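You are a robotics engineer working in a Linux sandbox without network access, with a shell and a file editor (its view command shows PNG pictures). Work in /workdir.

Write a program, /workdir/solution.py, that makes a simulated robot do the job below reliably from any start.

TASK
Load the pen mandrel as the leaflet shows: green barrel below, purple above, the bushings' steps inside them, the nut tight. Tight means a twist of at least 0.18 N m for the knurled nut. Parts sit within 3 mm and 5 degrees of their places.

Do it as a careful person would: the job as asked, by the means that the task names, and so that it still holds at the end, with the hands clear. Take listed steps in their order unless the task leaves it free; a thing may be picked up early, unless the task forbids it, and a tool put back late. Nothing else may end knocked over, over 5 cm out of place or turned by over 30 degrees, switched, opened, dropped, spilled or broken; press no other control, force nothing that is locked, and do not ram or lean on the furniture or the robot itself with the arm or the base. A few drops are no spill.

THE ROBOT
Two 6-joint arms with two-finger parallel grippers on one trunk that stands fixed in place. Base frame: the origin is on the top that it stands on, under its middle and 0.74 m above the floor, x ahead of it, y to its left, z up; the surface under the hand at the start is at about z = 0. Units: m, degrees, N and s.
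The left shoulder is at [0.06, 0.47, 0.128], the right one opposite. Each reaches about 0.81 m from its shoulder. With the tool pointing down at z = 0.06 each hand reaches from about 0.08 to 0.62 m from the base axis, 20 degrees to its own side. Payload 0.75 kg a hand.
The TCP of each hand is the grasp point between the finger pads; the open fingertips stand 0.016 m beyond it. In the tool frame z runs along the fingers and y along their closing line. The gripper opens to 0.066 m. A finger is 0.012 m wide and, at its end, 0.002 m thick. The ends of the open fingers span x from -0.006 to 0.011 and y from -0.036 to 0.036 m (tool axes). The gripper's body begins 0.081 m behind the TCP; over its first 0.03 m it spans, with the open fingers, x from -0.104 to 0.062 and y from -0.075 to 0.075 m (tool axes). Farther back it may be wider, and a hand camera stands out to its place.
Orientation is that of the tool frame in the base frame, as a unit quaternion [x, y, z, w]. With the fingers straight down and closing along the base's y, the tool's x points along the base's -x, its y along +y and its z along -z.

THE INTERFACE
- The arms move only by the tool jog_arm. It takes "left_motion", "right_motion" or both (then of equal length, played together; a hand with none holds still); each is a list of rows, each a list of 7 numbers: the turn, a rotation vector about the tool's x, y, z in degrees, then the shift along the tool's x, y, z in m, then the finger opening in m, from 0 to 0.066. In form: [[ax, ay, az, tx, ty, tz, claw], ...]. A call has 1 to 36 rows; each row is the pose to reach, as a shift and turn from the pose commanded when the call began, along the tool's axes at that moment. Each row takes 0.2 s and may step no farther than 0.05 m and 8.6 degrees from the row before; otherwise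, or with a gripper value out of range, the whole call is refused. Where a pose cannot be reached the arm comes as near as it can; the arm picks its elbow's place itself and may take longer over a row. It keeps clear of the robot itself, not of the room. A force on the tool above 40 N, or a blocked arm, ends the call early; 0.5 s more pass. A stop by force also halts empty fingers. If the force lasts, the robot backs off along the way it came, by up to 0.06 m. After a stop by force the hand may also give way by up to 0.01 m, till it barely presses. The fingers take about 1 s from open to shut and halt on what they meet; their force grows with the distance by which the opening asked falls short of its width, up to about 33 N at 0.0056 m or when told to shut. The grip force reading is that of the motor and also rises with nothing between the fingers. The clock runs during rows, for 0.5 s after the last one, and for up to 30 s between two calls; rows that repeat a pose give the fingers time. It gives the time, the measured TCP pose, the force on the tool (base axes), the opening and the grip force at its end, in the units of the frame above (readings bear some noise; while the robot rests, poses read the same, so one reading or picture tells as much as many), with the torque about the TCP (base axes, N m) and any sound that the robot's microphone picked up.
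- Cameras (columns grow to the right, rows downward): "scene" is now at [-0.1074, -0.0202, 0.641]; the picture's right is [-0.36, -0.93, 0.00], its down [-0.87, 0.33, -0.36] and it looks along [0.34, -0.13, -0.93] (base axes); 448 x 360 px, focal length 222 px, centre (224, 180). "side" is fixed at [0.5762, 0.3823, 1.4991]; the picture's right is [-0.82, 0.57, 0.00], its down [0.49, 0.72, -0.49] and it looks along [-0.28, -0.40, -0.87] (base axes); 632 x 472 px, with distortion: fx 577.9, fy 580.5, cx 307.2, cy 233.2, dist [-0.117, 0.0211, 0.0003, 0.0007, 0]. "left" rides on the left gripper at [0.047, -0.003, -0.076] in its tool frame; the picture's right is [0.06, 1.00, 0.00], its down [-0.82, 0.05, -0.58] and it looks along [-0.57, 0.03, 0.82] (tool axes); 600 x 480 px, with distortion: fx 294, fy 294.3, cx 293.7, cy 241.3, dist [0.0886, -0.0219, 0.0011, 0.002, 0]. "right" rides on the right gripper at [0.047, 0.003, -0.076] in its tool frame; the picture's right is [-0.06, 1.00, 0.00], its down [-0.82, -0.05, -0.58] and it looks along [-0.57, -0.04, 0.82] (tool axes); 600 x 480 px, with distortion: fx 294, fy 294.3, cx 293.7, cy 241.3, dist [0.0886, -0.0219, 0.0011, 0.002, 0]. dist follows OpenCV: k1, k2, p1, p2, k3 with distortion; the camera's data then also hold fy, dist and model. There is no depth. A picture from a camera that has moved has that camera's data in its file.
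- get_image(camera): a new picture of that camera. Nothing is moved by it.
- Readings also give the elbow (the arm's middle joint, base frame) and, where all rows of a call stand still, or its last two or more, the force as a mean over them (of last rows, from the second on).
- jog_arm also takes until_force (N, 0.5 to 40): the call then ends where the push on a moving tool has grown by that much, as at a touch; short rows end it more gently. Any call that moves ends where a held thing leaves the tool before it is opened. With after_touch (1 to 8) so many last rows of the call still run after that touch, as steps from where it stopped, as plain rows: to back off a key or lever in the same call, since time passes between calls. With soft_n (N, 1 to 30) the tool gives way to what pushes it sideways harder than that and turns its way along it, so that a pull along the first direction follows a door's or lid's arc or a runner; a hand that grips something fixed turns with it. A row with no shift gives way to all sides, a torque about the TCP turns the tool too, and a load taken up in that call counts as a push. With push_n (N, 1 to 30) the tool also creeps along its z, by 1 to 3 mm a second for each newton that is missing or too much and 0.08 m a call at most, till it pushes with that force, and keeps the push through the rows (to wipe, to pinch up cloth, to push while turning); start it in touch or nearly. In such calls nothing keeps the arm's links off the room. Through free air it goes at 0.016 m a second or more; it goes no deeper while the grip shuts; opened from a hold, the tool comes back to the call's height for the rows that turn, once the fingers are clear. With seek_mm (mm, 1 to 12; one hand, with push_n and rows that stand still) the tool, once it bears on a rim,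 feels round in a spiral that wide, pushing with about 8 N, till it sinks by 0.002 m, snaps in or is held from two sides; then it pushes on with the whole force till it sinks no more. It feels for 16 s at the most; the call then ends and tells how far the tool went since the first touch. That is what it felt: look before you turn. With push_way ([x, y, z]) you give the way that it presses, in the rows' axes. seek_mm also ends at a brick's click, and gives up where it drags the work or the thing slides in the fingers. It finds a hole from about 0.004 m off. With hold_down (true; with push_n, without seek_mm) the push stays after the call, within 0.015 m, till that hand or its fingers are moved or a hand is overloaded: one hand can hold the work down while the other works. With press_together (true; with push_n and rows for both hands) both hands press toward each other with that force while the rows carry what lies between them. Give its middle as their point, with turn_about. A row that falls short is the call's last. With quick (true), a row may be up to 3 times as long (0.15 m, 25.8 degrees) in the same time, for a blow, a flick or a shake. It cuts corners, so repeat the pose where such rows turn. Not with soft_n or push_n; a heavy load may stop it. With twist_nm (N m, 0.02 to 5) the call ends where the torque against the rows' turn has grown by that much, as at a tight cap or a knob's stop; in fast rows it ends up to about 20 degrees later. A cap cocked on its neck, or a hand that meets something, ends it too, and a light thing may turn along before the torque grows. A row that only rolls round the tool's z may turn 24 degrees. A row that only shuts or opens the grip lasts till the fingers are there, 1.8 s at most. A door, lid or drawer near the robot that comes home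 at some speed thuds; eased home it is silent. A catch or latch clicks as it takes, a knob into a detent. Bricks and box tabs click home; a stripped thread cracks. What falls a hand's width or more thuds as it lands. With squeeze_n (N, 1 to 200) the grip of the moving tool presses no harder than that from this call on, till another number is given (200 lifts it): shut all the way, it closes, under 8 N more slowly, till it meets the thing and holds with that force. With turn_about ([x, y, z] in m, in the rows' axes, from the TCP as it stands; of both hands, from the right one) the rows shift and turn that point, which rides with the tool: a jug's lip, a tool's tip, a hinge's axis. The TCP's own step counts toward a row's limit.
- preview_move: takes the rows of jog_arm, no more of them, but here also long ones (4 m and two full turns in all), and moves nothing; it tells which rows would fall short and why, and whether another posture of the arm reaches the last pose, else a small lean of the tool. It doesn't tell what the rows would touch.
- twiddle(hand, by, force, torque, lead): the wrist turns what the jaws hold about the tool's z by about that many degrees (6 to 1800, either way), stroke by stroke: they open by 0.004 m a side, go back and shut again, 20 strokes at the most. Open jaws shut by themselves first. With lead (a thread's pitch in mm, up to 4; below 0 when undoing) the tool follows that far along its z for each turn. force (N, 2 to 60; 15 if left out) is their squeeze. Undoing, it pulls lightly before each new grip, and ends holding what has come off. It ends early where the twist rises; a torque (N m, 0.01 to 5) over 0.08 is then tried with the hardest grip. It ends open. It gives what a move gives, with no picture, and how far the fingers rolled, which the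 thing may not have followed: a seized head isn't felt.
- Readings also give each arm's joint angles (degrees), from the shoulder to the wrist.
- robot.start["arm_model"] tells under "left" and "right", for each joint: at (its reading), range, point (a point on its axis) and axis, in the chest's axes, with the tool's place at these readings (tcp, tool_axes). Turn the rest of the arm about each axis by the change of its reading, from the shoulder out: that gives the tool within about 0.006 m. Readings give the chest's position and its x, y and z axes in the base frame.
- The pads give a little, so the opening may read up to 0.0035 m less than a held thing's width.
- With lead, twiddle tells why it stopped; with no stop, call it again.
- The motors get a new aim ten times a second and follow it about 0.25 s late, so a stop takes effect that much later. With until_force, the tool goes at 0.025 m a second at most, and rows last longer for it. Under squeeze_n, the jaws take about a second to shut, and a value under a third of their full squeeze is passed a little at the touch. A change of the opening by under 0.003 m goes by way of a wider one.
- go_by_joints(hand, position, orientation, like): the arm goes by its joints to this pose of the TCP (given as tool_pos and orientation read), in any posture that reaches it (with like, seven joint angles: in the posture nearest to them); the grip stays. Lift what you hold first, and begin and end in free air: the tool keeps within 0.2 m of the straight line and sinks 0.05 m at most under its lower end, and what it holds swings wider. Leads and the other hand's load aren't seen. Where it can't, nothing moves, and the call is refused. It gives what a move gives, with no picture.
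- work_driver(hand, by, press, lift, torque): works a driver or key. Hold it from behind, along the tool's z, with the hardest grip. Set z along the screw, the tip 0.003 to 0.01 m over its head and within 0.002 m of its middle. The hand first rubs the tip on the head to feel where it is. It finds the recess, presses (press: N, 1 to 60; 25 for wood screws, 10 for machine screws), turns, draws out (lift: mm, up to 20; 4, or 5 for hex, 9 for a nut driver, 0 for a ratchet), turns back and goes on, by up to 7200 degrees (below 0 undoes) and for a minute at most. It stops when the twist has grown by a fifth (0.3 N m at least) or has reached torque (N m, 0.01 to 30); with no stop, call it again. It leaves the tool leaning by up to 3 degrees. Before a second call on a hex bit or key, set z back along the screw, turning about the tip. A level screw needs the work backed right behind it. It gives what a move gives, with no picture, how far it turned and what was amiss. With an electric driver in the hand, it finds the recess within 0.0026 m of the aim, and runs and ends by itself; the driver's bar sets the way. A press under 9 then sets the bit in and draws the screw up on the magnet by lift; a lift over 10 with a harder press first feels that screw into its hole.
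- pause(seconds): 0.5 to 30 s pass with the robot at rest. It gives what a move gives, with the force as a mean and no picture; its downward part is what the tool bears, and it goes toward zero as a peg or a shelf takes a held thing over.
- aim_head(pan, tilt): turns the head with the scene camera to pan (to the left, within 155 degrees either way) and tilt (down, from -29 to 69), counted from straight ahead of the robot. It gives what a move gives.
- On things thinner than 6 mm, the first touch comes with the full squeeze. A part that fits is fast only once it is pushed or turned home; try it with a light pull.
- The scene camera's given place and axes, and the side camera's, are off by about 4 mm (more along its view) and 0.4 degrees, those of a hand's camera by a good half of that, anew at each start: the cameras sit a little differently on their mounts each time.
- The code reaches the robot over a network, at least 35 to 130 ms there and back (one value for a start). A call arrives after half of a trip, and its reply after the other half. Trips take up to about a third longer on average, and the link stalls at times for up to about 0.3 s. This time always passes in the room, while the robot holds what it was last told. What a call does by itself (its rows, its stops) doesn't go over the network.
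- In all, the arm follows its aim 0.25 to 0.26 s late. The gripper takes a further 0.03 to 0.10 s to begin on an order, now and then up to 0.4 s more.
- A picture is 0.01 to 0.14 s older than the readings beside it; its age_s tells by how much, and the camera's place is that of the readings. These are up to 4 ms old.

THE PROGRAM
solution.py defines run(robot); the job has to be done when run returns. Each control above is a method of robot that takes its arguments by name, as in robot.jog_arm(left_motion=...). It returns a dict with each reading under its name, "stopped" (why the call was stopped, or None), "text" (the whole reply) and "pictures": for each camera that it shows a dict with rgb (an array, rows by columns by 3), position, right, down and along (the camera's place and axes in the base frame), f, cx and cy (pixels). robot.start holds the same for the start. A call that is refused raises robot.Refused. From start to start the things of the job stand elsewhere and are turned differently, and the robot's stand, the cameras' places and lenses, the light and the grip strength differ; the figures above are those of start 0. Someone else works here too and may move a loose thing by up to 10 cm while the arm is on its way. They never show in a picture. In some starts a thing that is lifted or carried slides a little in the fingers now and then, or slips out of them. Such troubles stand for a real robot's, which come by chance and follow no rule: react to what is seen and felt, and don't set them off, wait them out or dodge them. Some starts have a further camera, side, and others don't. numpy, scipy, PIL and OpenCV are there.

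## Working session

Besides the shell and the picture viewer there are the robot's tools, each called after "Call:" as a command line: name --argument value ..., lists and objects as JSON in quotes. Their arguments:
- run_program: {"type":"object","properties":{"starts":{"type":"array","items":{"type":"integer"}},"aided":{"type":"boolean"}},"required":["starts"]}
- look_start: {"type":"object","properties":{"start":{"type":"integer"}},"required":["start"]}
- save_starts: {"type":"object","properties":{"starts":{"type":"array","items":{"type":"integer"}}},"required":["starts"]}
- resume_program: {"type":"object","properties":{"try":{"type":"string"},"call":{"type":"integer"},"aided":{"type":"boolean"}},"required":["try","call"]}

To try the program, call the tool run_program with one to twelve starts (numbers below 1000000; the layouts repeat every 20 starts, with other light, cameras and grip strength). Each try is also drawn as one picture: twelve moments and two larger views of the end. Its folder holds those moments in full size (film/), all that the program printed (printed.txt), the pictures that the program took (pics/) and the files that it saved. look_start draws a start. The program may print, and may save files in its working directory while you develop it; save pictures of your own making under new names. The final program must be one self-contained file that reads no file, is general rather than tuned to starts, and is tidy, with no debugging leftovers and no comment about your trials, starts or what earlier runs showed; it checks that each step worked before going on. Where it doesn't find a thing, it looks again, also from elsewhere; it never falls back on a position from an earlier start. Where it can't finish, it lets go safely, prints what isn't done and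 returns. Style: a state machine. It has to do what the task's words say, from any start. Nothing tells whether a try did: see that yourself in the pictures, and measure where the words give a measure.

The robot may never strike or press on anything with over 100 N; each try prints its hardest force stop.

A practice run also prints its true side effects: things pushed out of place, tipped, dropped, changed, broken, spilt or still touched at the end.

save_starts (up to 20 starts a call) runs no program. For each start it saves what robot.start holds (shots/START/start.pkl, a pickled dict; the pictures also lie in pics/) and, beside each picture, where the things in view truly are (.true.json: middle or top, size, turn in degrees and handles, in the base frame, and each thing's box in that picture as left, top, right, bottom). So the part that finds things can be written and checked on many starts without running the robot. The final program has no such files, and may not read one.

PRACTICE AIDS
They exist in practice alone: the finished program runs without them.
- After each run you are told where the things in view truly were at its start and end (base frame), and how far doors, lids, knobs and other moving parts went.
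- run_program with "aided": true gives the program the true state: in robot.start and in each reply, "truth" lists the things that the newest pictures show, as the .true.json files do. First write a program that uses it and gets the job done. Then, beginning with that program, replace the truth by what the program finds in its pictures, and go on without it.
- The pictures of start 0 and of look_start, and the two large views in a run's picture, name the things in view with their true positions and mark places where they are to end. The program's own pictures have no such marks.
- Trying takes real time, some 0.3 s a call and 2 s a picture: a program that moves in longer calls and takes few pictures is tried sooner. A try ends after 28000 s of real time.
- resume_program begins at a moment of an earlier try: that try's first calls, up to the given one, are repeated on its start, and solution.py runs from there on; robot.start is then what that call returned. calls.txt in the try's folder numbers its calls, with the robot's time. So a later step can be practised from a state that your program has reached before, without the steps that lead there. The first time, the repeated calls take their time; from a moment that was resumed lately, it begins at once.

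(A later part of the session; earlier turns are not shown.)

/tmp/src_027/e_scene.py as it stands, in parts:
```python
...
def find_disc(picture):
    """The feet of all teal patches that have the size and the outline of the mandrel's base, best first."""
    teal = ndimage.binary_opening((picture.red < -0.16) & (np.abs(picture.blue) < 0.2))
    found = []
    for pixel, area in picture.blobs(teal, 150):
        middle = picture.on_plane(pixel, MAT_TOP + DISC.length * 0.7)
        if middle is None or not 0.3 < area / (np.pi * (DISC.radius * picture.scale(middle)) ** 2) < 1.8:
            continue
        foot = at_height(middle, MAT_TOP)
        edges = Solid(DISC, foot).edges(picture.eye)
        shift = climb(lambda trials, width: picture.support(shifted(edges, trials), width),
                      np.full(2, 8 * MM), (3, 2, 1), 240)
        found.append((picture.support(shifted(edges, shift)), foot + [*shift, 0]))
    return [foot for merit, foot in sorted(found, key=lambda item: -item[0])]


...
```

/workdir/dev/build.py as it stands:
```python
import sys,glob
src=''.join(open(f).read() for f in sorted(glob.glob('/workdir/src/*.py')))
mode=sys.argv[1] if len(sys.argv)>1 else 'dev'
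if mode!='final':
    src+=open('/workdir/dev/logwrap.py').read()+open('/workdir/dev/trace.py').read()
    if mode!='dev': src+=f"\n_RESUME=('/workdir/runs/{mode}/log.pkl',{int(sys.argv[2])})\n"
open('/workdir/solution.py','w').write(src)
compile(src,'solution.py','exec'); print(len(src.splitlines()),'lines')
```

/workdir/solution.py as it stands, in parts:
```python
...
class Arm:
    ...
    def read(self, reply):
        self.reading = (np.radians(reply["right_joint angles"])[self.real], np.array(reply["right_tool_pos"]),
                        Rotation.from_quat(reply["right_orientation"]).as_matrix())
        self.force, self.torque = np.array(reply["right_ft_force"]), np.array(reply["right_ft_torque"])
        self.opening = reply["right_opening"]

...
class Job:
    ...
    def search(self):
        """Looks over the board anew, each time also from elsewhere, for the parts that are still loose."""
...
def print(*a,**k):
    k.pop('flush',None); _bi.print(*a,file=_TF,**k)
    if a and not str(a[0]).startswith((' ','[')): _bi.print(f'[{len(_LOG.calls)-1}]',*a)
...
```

View /workdir/view/a.jpg

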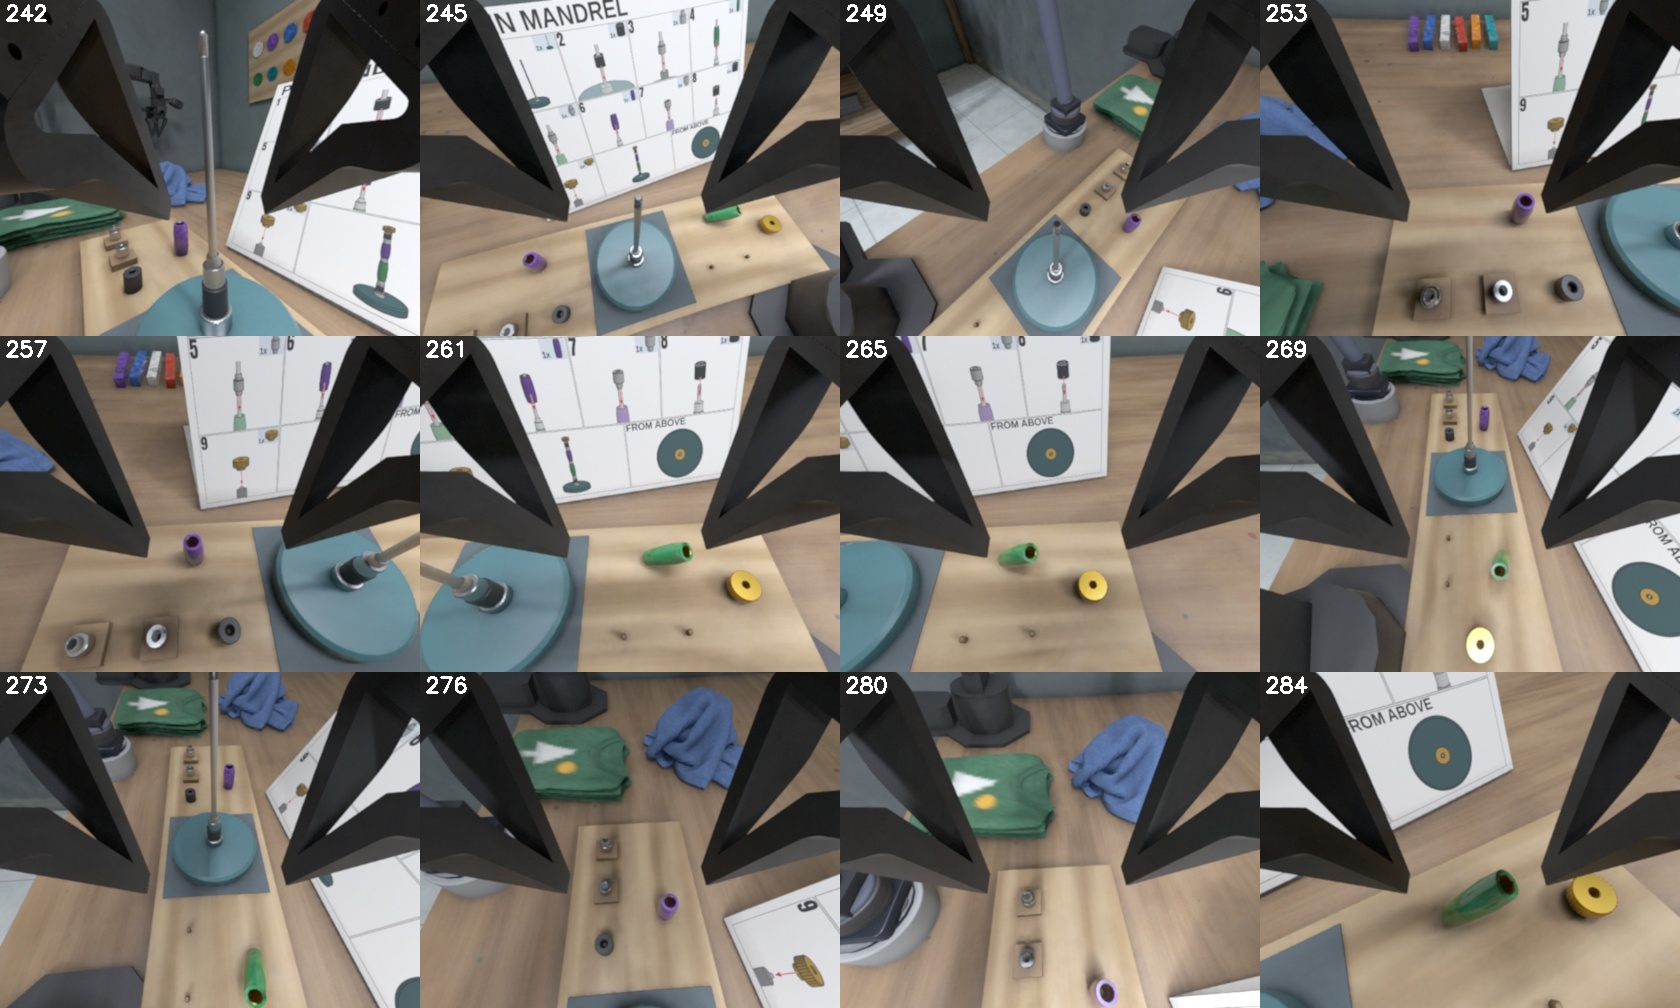

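View /workdir/view/b.jpg

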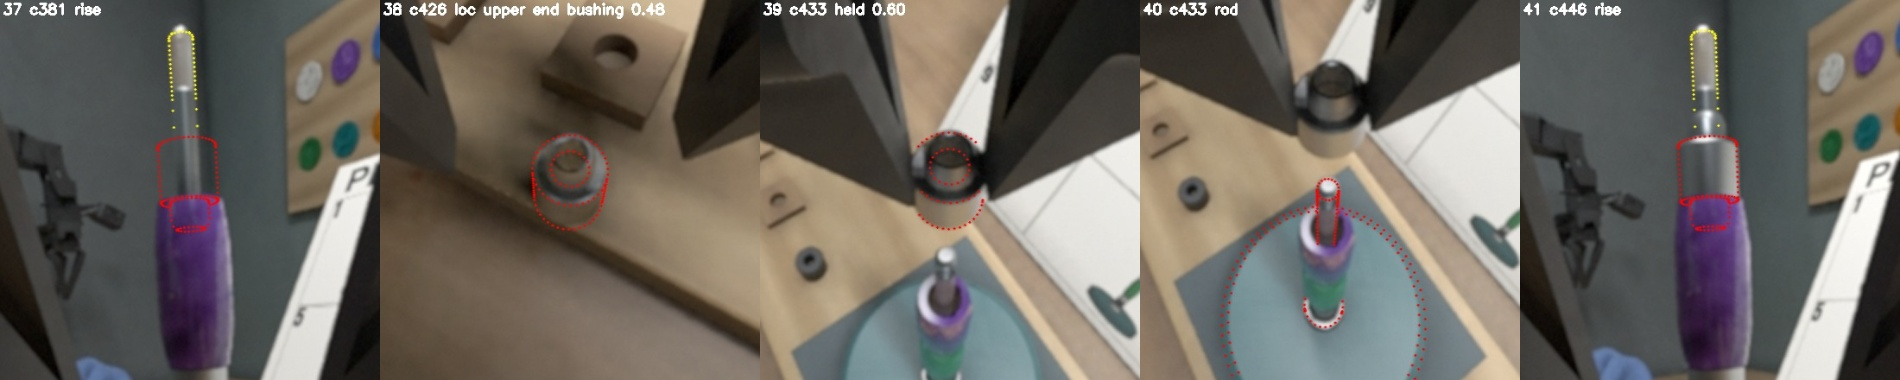

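```bash
cd /workdir/dev && python over.py 028 | awk '/^[a-z]/{print; next} {print}' | cut -c1-70 | awk '/^double|^purple|^upper|^lower/{f=1} /^black|^green|^knurl/{f=0} f' ; awk '/TEST drop black/{f=1} f' ../runs/028_start108/trace.txt | grep -v "^       \[" | cut -c1-200 | tail -42
```

```text
purple barrel
   107 pre +9.1 min -4.2 n7 [-0.4, 0.1, 0.1] [0.4, -0.2]
   108 pre +9.7 min +0.0 n1 [-0.2, -0.2, 0.0] [0.5, 0.2]
   111 pre +12.5 min -0.7 n6 [-0.5, -0.2, 0.1] [0.7, 0.3]
   113 pre +13.4 min -2.1 n5 [0.8, -0.2, -0.3] [-49.5, 0.2]
   114 pre +9.0 min -0.5 n1 [-0.7, -0.1, 0.4] [0.6, 0.0]
   116 pre +11.9 min +0.0 n2 [1.8, -0.3, -0.2] [-49.6, -0.3]
   117 pre +10.7 min +0.0 n1 [-0.1, -0.1, -0.2] [1.2, 0.0]
lower end bushing
   108 pre +13.7 min -1.8 n4 [-1.3, 0.0, 0.3] [18.5, -0.1]
   111 pre +13.6 min +0.0 n1 [0.1, -0.0, -0.2] [16.4, -0.2]
   112 pre +11.9 min +0.0 n1 [0.3, -0.1, -0.3] [15.4, 0.0]
   114 pre +13.9 min +0.0 n1 [0.3, -0.1, 0.0] [16.3, -0.2]
   116 pre +14.9 min +0.0 n1 [0.2, -0.2, 0.0] [15.6, -0.1]
   117 pre +13.9 min +0.0 n1 [0.1, -0.0, 0.2] [0.9, 0.0]
   118 pre +13.3 min -0.1 n2 [-0.8, -0.2, 0.3] [19.7, 0.3]
double bushing
   108 pre +13.4 min +0.0 n4 [0.9, -0.1, -0.4] [-49.7, -0.0]
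   111 pre +12.6 min +0.0 n2 [0.1, -0.1, -0.2] [-0.3, 0.2]
   112 pre +14.1 min +0.0 n1 [1.4, -0.1, -3.1] [2.3, -0.0]
   114 pre +14.0 min +0.0 n2 [0.5, -0.2, -0.1] [0.0, 0.1]
   116 pre +10.1 min +0.0 n5 [0.2, -0.1, -0.5] [0.8, -0.1]
   117 pre +12.1 min +0.0 n4 [-0.4, -0.0, 0.0] [0.2, -0.0]
upper end bushing
   108 pre +12.2 min -1.4 n6 [0.3, -0.0, -0.3] [-0.3, 0.1]
   111 pre +11.6 min +0.0 n1 [-0.2, -0.1, 0.1] [-0.0, 0.1]
   114 pre +12.2 min -2.4 n3 [-3.1, -0.1, 4.0] [2.4, 0.1]
      locate black spacer 0.78 by [ 0.5 -0.1  0.4]
[500] t=685.3 line_up black spacer
      hold swing 180 lean -30 edge -0.5 LIES -104
[504] t=685.3 pick_up black spacer
      settle True [ 0.4  0.1  0.5 -0.2  0.6  2.5]
      locate black spacer 0.75 by [0.  0.5 0.2]
      settle True [ 0.  -0.1  0.1  0.4 -0.6 -1.2]
   [509] {'squeeze_n': 200} p [ 0.0892 -0.0592  0.0196] f [-0.3, -3.3, 1.7] tz 0.17 w 0.0178 
      r_read 0.4127 [ 71.9  22.4 107.4  37.1  56.7  66.6]
[510] t=693.0 carry black spacer
      held 0.90 foot by [-0.9  0.1  4.2] axis [-49.6   0. ] -> [-48.9  -0. ]
      rod [-0.   0.1  0.   0.7  0.9  0.1] agr 0.73
      truth: [ 0.2   -0.229] yaw -90.0 black spacer [0.0, -3.0] z[0.249, 0.269] t179; end bushing [0.0, 0.0] z[0.07, 0.091] t0; green pen barrel [0.0, 1.0] z[0.084, 0.138] t0; double bushing [0.0, 0.0
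[513] t=702.4 thread black spacer
      settle True [ 0.1 -0.3  0.2 -0.6 -0.2  1.7]
   [520] {'until_force': 18} p [ 0.1958 -0.2413  0.2568] f [-0.1, 0.3, 8.6] tz -0.02 w 0.0178 
      down_to 0.2300 left 7.8
[520] t=711.2 feel_in black spacer
   [521] {'push_n': 8, 'seek_mm': 4} p [ 0.1976 -0.2372  0.2297] f [-1.0, -2.0, -0.5] tz 0.03 w 0.0178 ['the right tool went since the first touch: [0.0016, 0.0041, -0.0271]', 'stopped in row 2 (right
the black spacer does not find the rod's tip
[521] t=717.3 recover black spacer
[521] t=717.3 get_clear black spacer
[522] t=719.3 carry black spacer
      held 0.90 foot by [ 0.1  0.  -0.1] axis [-48.9  -0. ] -> [-48.9  -0.1]
      rod [-0.1  0.2 -0.   1.1  1.9  0. ] agr 0.94
      truth: [ 0.2   -0.229] yaw -90.0 black spacer [-3.0, -5.0] z[0.252, 0.272] t179; end bushing [0.0, 0.0] z[0.07, 0.091] t0; green pen barrel [0.0, 1.0] z[0.084, 0.138] t0; double bushing [0.0, 0.
[524] t=721.4 thread black spacer
      settle True [ 0.1 -0.1  0.1 -0.   0.3  0.4]
   [528] {'until_force': 18} p [ 0.1966 -0.24    0.2567] f [0.0, 2.0, 9.5] tz 0.02 w 0.0178 
      down_to 0.2300 left 7.6
[528] t=728.3 feel_in black spacer
   [529] {'push_n': 8, 'seek_mm': 4} p [ 0.197  -0.237   0.2296] f [-1.6, -3.2, -1.1] tz 0.03 w 0.0178 ['the right tool went since the first touch: [0.0006, 0.0028, -0.0271]', 'stopped in row 2 (right
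[529] t=735.6 lower black spacer
   [530] {'until_force': 18} p [ 0.1977 -0.2361  0.2301] f [-4.5, -7.6, -2.9] tz 0.0 w 0.0178 
      down_to 0.2110 left -0.3
[530] t=736.3 let_go black spacer
[532] t=739.1 check black spacer
      rod [-0.3  0.2  0.   0.4  1.4  1.1] agr 0.68
      truth: [ 0.2   -0.229] yaw -90.0 black spacer [0.0, 0.0] z[0.21, 0.23] t180; end bushing [0.0, 0.0] z[0.07, 0.091] t0; green pen barrel [0.0, 1.0] z[0.084, 0.138] t0; double bushing [0.0, 0.0] z
      rise black spacer -0.8
[534] t=740.2 finish knurled nut
Not done: knurled nut
```

```bash
cd /workdir && cp -r src /tmp/src_028 && python dev/build.py final && python - <<'E'
import ast,re,collections
s=open('solution.py').read(); t=ast.parse(s)
print('long',[(i+1,len(l)) for i,l in enumerate(s.split('\n')) if len(l)>120])
print('trailing',[i+1 for i,l in enumerate(s.split('\n')) if l!=l.rstrip()])
uses=collections.Counter()
for n in ast.walk(t):
    if isinstance(n,ast.Name) and isinstance(n.ctx,ast.Load): uses[n.id]+=1
    if isinstance(n,ast.Attribute) and isinstance(n.ctx,ast.Load): uses[n.attr]+=1
for n in ast.walk(t):
    if isinstance(n,(ast.FunctionDef,ast.ClassDef)) and not uses[n.name] and not n.name.startswith('__'): print('unused def',n.name)
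    if isinstance(n,ast.Name) and isinstance(n.ctx,ast.Store) and not uses[n.id] and n.id!='_': print('unused name',n.id,n.lineno)
    if isinstance(n,ast.Attribute) and isinstance(n.ctx,ast.Store) and not uses[n.attr]: print('unused attr',n.attr,n.lineno)
    if isinstance(n,(ast.Import,ast.ImportFrom)):
        for a in n.names:
            if not uses[a.asname or a.name]: print('unused import',a.name)
    if isinstance(n,ast.FunctionDef):
        loc={m.id for m in ast.walk(n) if isinstance(m,ast.Name) and isinstance(m.ctx,ast.Load)}
        for a in n.args.args:
            if a.arg not in loc and a.arg!='self': print('unused arg',n.name,a.arg)
        for m in ast.walk(n):
            if isinstance(m,ast.Name) and isinstance(m.ctx,ast.Store) and m.id not in loc and m.id!='_': print('unused local',n.name,m.id)
print([l for l in s.split('\n') if re.search(r'open\(|truth|pickle|imwrite|\bstart \d|run ?\d|debug|TODO|trial run',l)])
print([l.strip() for l in s.split('\n') if 'print(' in l])
E
md5sum solution.py
```

```text
1652 lines
long []
trailing []
unused local find_disc merit
unused def run
[]
['print(f"what was taken for the {self.kind.name} {reason}")', 'print("Not done:", ", ".join(kind.name for kind in ORDER[self.loaded:]))', 'print(trouble)']
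5384954cb7fe987b827be1c6cb64d2a6  solution.py
```

```bash
cd /workdir && sed -i 's/return \[foot for merit, foot in sorted(found/return [foot for _, foot in sorted(found/' src/e_scene.py && python dev/build.py final && ls runs/027_start120 | grep -v "^ov" ; cat dev/nut.py; python dev/nut.py 027 | cut -c1-220 | head -60
```

```text
1652 lines
calls.txt
film
film.png
log.pkl
pics
printed.txt
solution.py
trace.txt
import sys,re,glob
for d in sorted(glob.glob(f'/workdir/runs/{sys.argv[1]}_start*')):
    out=[];
    for l in open(d+'/trace.txt'):
        m=re.search(r"\('k', [^)]*\], (-?\d+)\.0, \d+\)",l); s=re.search(r"\('m', [^)]*\], (-?\d+)\.0, \d+\)",l)
        rel=(int(m[1])-int(s[1]))%360 if m and s else None
        if re.search(r'\] t=.* (run_down|tighten|finish)',l): out.append('|'+l.split()[2][0].upper())
        elif 'took' in l: out.append(f'@{rel}')
        elif 'back' in l and rel is not None: out.append(f'@{rel}')
        elif 'rolled' in l: w=l.split(); out.append(('' if w[1]=='True' else '!')+w[4].replace('0.','.'))
        elif 'rise knurled' in l: out.append('rise '+l.split()[-1])
    s=' '.join(out); print(d[-11:],s.count('|R'),s[s.rfind('|R',0,s.find('|T')):])
27_start120 7 |R @None !-.05 |T @None .11 .16 .18 .24 .21 .21 .18 .16 .17 .15 .08 .04 |T @None .23 .25 .27 .28 .27 .36 .36 rise 1.0 |F
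27_start121 7 |R @None !-.12 |T @None .21 .17 .19 .13 .1 .1 -.08 .12 .17 .23 .21 .23 |T @None .27 .28 .29 .3 rise 0.2 |F
27_start122 7 |R @None !-.07 |T @None .15 .16 .22 .2 .2 .25 .23 .23 .19 .12 .12 .09 |T @None .22 .21 .29 .29 rise 0.0 |F
27_start123 7 |R @None !-.12 |T @None .14 .15 .14 .15 .17 .14 .13 .06 .17 .21 .24 .25 |T @None .21 .25 .26 .07 .16 .28 .3 .3 rise 1.0 |F
27_start124 7 |R @None !-.11 |T @None .1 .06 .03 .03 .11 .19 .19 .18 .19 .21 .15 .24 |T @None .23 .23 .23 .28 .27 .28 .32 .25 .28 .29 rise 0.8 |F
27_start125 7 |R @None !-.14 |T @None .14 .14 .15 .21 .21 .26 .23 .19 .13 .11 .04 .02 |T @None .26 .25 .28 .32 .33 rise 0.8 |F
27_start126 7 |R @None !-.09 |T @None .15 .14 .19 .18 .2 .18 .16 .2 .25 .26 .24 .31 |T @None .25 .27 .28 .24 .17 .19 .1 .08 .0 .09 .19 .3 |T @None .27 .31 .32 rise 1.2 |F
27_start127 7 |R @None !-.11 |T @None .18 .2 .19 .22 .18 .27 .25 .28 .31 .33 rise -0.2 |F
27_start128 7 |R @None !-.11 |T @None .2 .24 .26 .27 .28 .33 .29 rise 1.0 |F
27_start129 7 |R @None !-.09 |T @None .23 .19 .19 .23 .23 .26 .27 .3 .3 rise 0.8 |F
27_start130 7 |R @None !-.08 |T @None .2 .23 .25 .21 .21 .28 .29 .33 rise 1.2 |F
27_start131 7 |R @None !-.13 |T @None .17 .21 .19 .25 .19 .24 .16 .22 .16 .16 .05 .05 |T @None .23 .26 .27 .33 .32 rise 0.2 |F
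```

View /workdir/runs/027_start126/film.png

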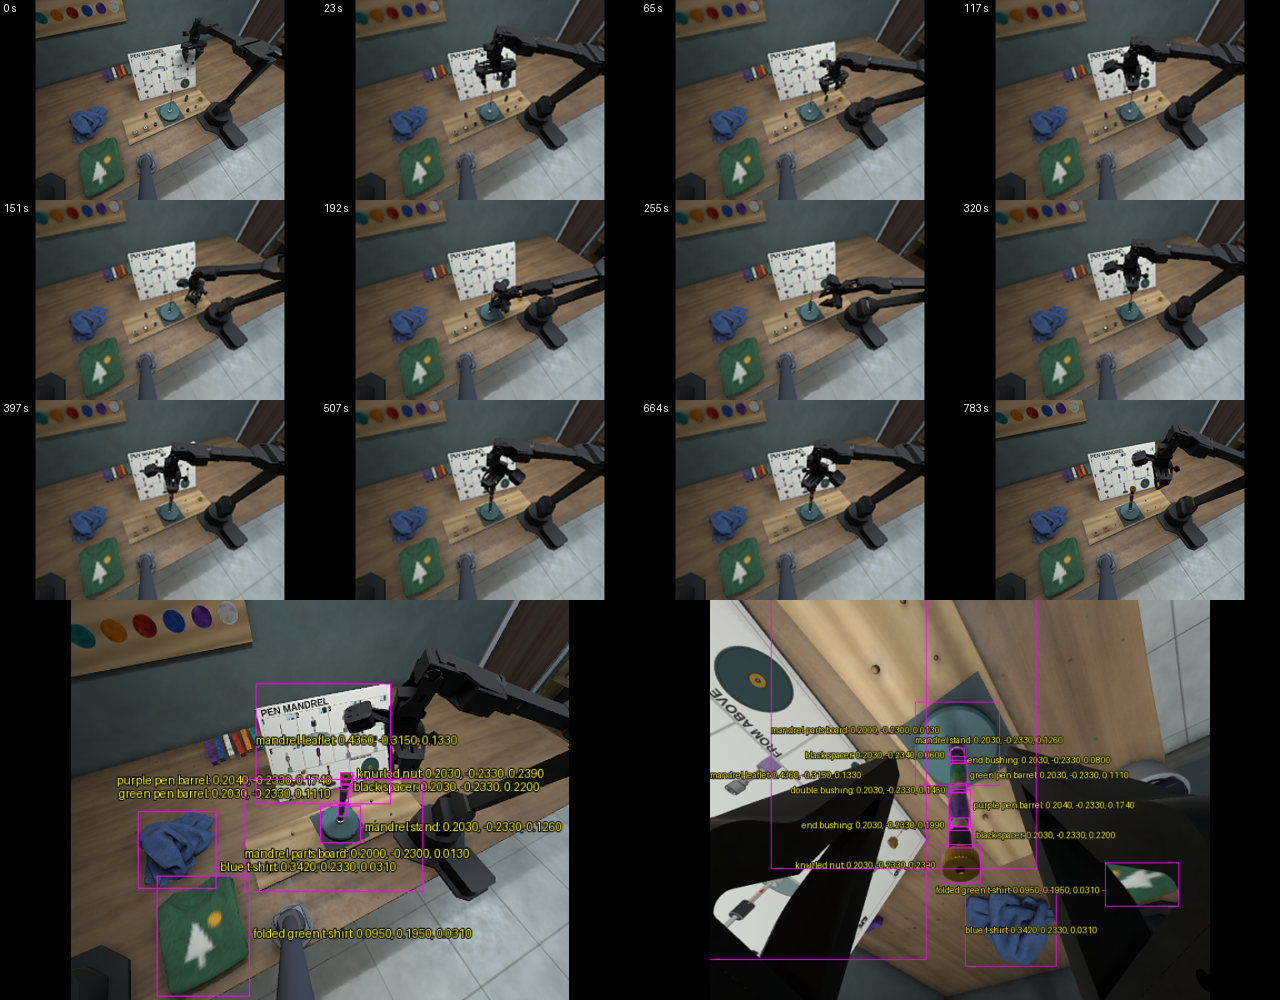

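```bash
cd /workdir && for s in 120 121 122 123 124 125 126 127 128 129 130 131; do echo $s $(grep "took" runs/027_start$s/trace.txt | sed 's/ *took //; s/ None//' | sed -n '1p;7,$p' | tr '\n' ' '); done; ls runs/027_start126/film; awk '/tighten knurled/{f=1} f' runs/027_start126/trace.txt | cut -c1-200 | head -70
```

```text
120 [ 0.2018 -0.2311 0.235 ] [ 0.204 -0.2348 0.2289] [ 0.2031 -0.2331 0.2289] [ 0.2032 -0.2331 0.2289]
121 [ 0.2026 -0.2293 0.235 ] [ 0.2025 -0.2287 0.2289] [ 0.2019 -0.2286 0.2289] [ 0.2024 -0.2292 0.2289]
122 [ 0.2036 -0.2325 0.235 ] [ 0.2019 -0.2308 0.2289] [ 0.2019 -0.2309 0.2289] [ 0.2017 -0.2309 0.2289]
123 [ 0.202 -0.2308 0.235 ] [ 0.2028 -0.2321 0.2289] [ 0.2032 -0.2319 0.2289] [ 0.2034 -0.2325 0.2289]
124 [ 0.2046 -0.2328 0.235 ] [ 0.2051 -0.234 0.2289] [ 0.2051 -0.2341 0.2289] [ 0.2057 -0.2345 0.2289]
125 [ 0.2083 -0.2335 0.235 ] [ 0.2056 -0.2304 0.2289] [ 0.2052 -0.2301 0.2289] [ 0.2052 -0.2302 0.2289]
126 [ 0.1923 -0.2277 0.235 ] [ 0.192 -0.2287 0.2289] [ 0.1927 -0.2284 0.2289] [ 0.1934 -0.2306 0.2289] [ 0.1937 -0.2305 0.2289]
127 [ 0.1992 -0.2299 0.235 ] [ 0.1997 -0.2291 0.2289] [ 0.198 -0.2267 0.2289]
128 [ 0.202 -0.2306 0.235 ] [ 0.2053 -0.2356 0.2289] [ 0.2056 -0.2356 0.2289]
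129 [ 0.1959 -0.2342 0.235 ] [ 0.1975 -0.2366 0.2289] [ 0.1974 -0.2369 0.2289]
130 [ 0.198 -0.2224 0.235 ] [ 0.1977 -0.2213 0.2289] [ 0.1981 -0.2227 0.2289]
131 [ 0.2048 -0.2266 0.235 ] [ 0.2024 -0.2236 0.2289] [ 0.2027 -0.2233 0.2289] [ 0.2023 -0.2235 0.2289]
00_0s.png
01_23s.png
02_65s.png
03_117s.png
04_151s.png
05_192s.png
06_255s.png
07_320s.png
08_397s.png
09_507s.png
10_664s.png
11_783s.png
[452] t=675.5 tighten knurled nut
      settle True [ 0.1 -0.  -0.3  0.2 -1.4 -0.6]
      locate knurled nut 0.61 by [0.4 0.8 0.5]
      settle True [ 0.4 -0.1  0.5 -0.2 -0.9 -0. ]
      locate knurled nut 0.64 by [-0.7 -0.5  1.5]
      settle True [ 0.3  0.   0.1 -0.1 -0.1  1.1]
   [467] {'squeeze_n': 200} p [ 0.1905 -0.2302  0.2468] f [3.1, 5.8, 1.7] tz 0.02 w 0.0261 
      r_read 0.2839 [  62.1  -16.   103.9   -2.5   90.2 -153.8]
      took [ 0.1927 -0.2284  0.2289] None
      rolled True j7 -153 0.15 0.0261
      rolled True j7 -151 0.14 0.0261
      rolled True j7 -149 0.19 0.0261
      rolled True j7 -147 0.18 0.0261
      rolled True j7 -145 0.2 0.0261
      rolled True j7 -143 0.18 0.0261
      rolled True j7 -141 0.16 0.0261
      rolled True j7 -139 0.2 0.0261
      rolled True j7 -138 0.25 0.0261
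      rolled True j7 -136 0.26 0.0261
      rolled True j7 -134 0.24 0.0261
      rolled True j7 -132 0.31 0.0261
[480] t=707.1 tighten knurled nut
      settle True [ 0.1  0.1 -0.   0.4 -1.5 -0.3]
      locate knurled nut 0.63 by [ 0.5 -1.9  0.8]
      settle True [ 0.2 -0.  -0.2  0.3  1.2 -0.3]
      locate knurled nut 0.64 by [ 1.1 -2.   1.4]
      settle True [ 0.1  0.3 -0.3 -0.5 -0.6  0.4]
   [495] {'squeeze_n': 200} p [ 0.1915 -0.2322  0.2475] f [3.2, 5.6, 2.6] tz 0.01 w 0.027 
      r_read 0.2827 [  61.5  -16.4  104.1   -2.2   90.2 -154.5]
      took [ 0.1934 -0.2306  0.2289] None
      rolled True j7 -154 0.25 0.027
      rolled True j7 -152 0.27 0.027
      rolled True j7 -150 0.28 0.0269
      rolled True j7 -148 0.24 0.0269
      rolled True j7 -146 0.17 0.0266
      rolled True j7 -143 0.19 0.0265
      rolled True j7 -141 0.1 0.0264
      rolled True j7 -139 0.08 0.0261
      rolled True j7 -137 0.0 0.0261
      rolled True j7 -135 0.09 0.026
      rolled True j7 -134 0.19 0.026
      rolled True j7 -132 0.3 0.026
[508] t=741.2 tighten knurled nut
      settle True [-0.2  0.2  0.  -0.8 -0.8  0.2]
      locate knurled nut 0.60 by [0.  0.7 0.7]
      settle True [-0.   0.3 -0.2 -1.1 -2.2 -1.6]
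      locate knurled nut 0.64 by [-0.6 -0.4  1. ]
      settle True [ 0.3 -0.3 -0.1  1.4  0.2  0.7]
   [523] {'squeeze_n': 200} p [ 0.1902 -0.2333  0.2473] f [2.3, 2.0, 1.0] tz 0.04 w 0.027 
      r_read 0.2810 [  61.6  -16.6  104.4   -2.2   90.2 -153.9]
      took [ 0.1937 -0.2305  0.2289] None
      rolled True j7 -154 0.27 0.027
      rolled True j7 -152 0.31 0.027
      rolled True j7 -150 0.32 0.027
[527] t=766.4 let_go knurled nut
[529] t=768.5 check knurled nut
      rod [-0.6  0.1  0.  -1.2 -0.6  0.7] agr 0.74
      rise knurled nut 1.2
[532] t=777.5 finish 
```

```bash
cd /workdir && md5sum solution.py
```

```text
24b9dd26d99ad62264c0e6bd83ae2da4  solution.py
```

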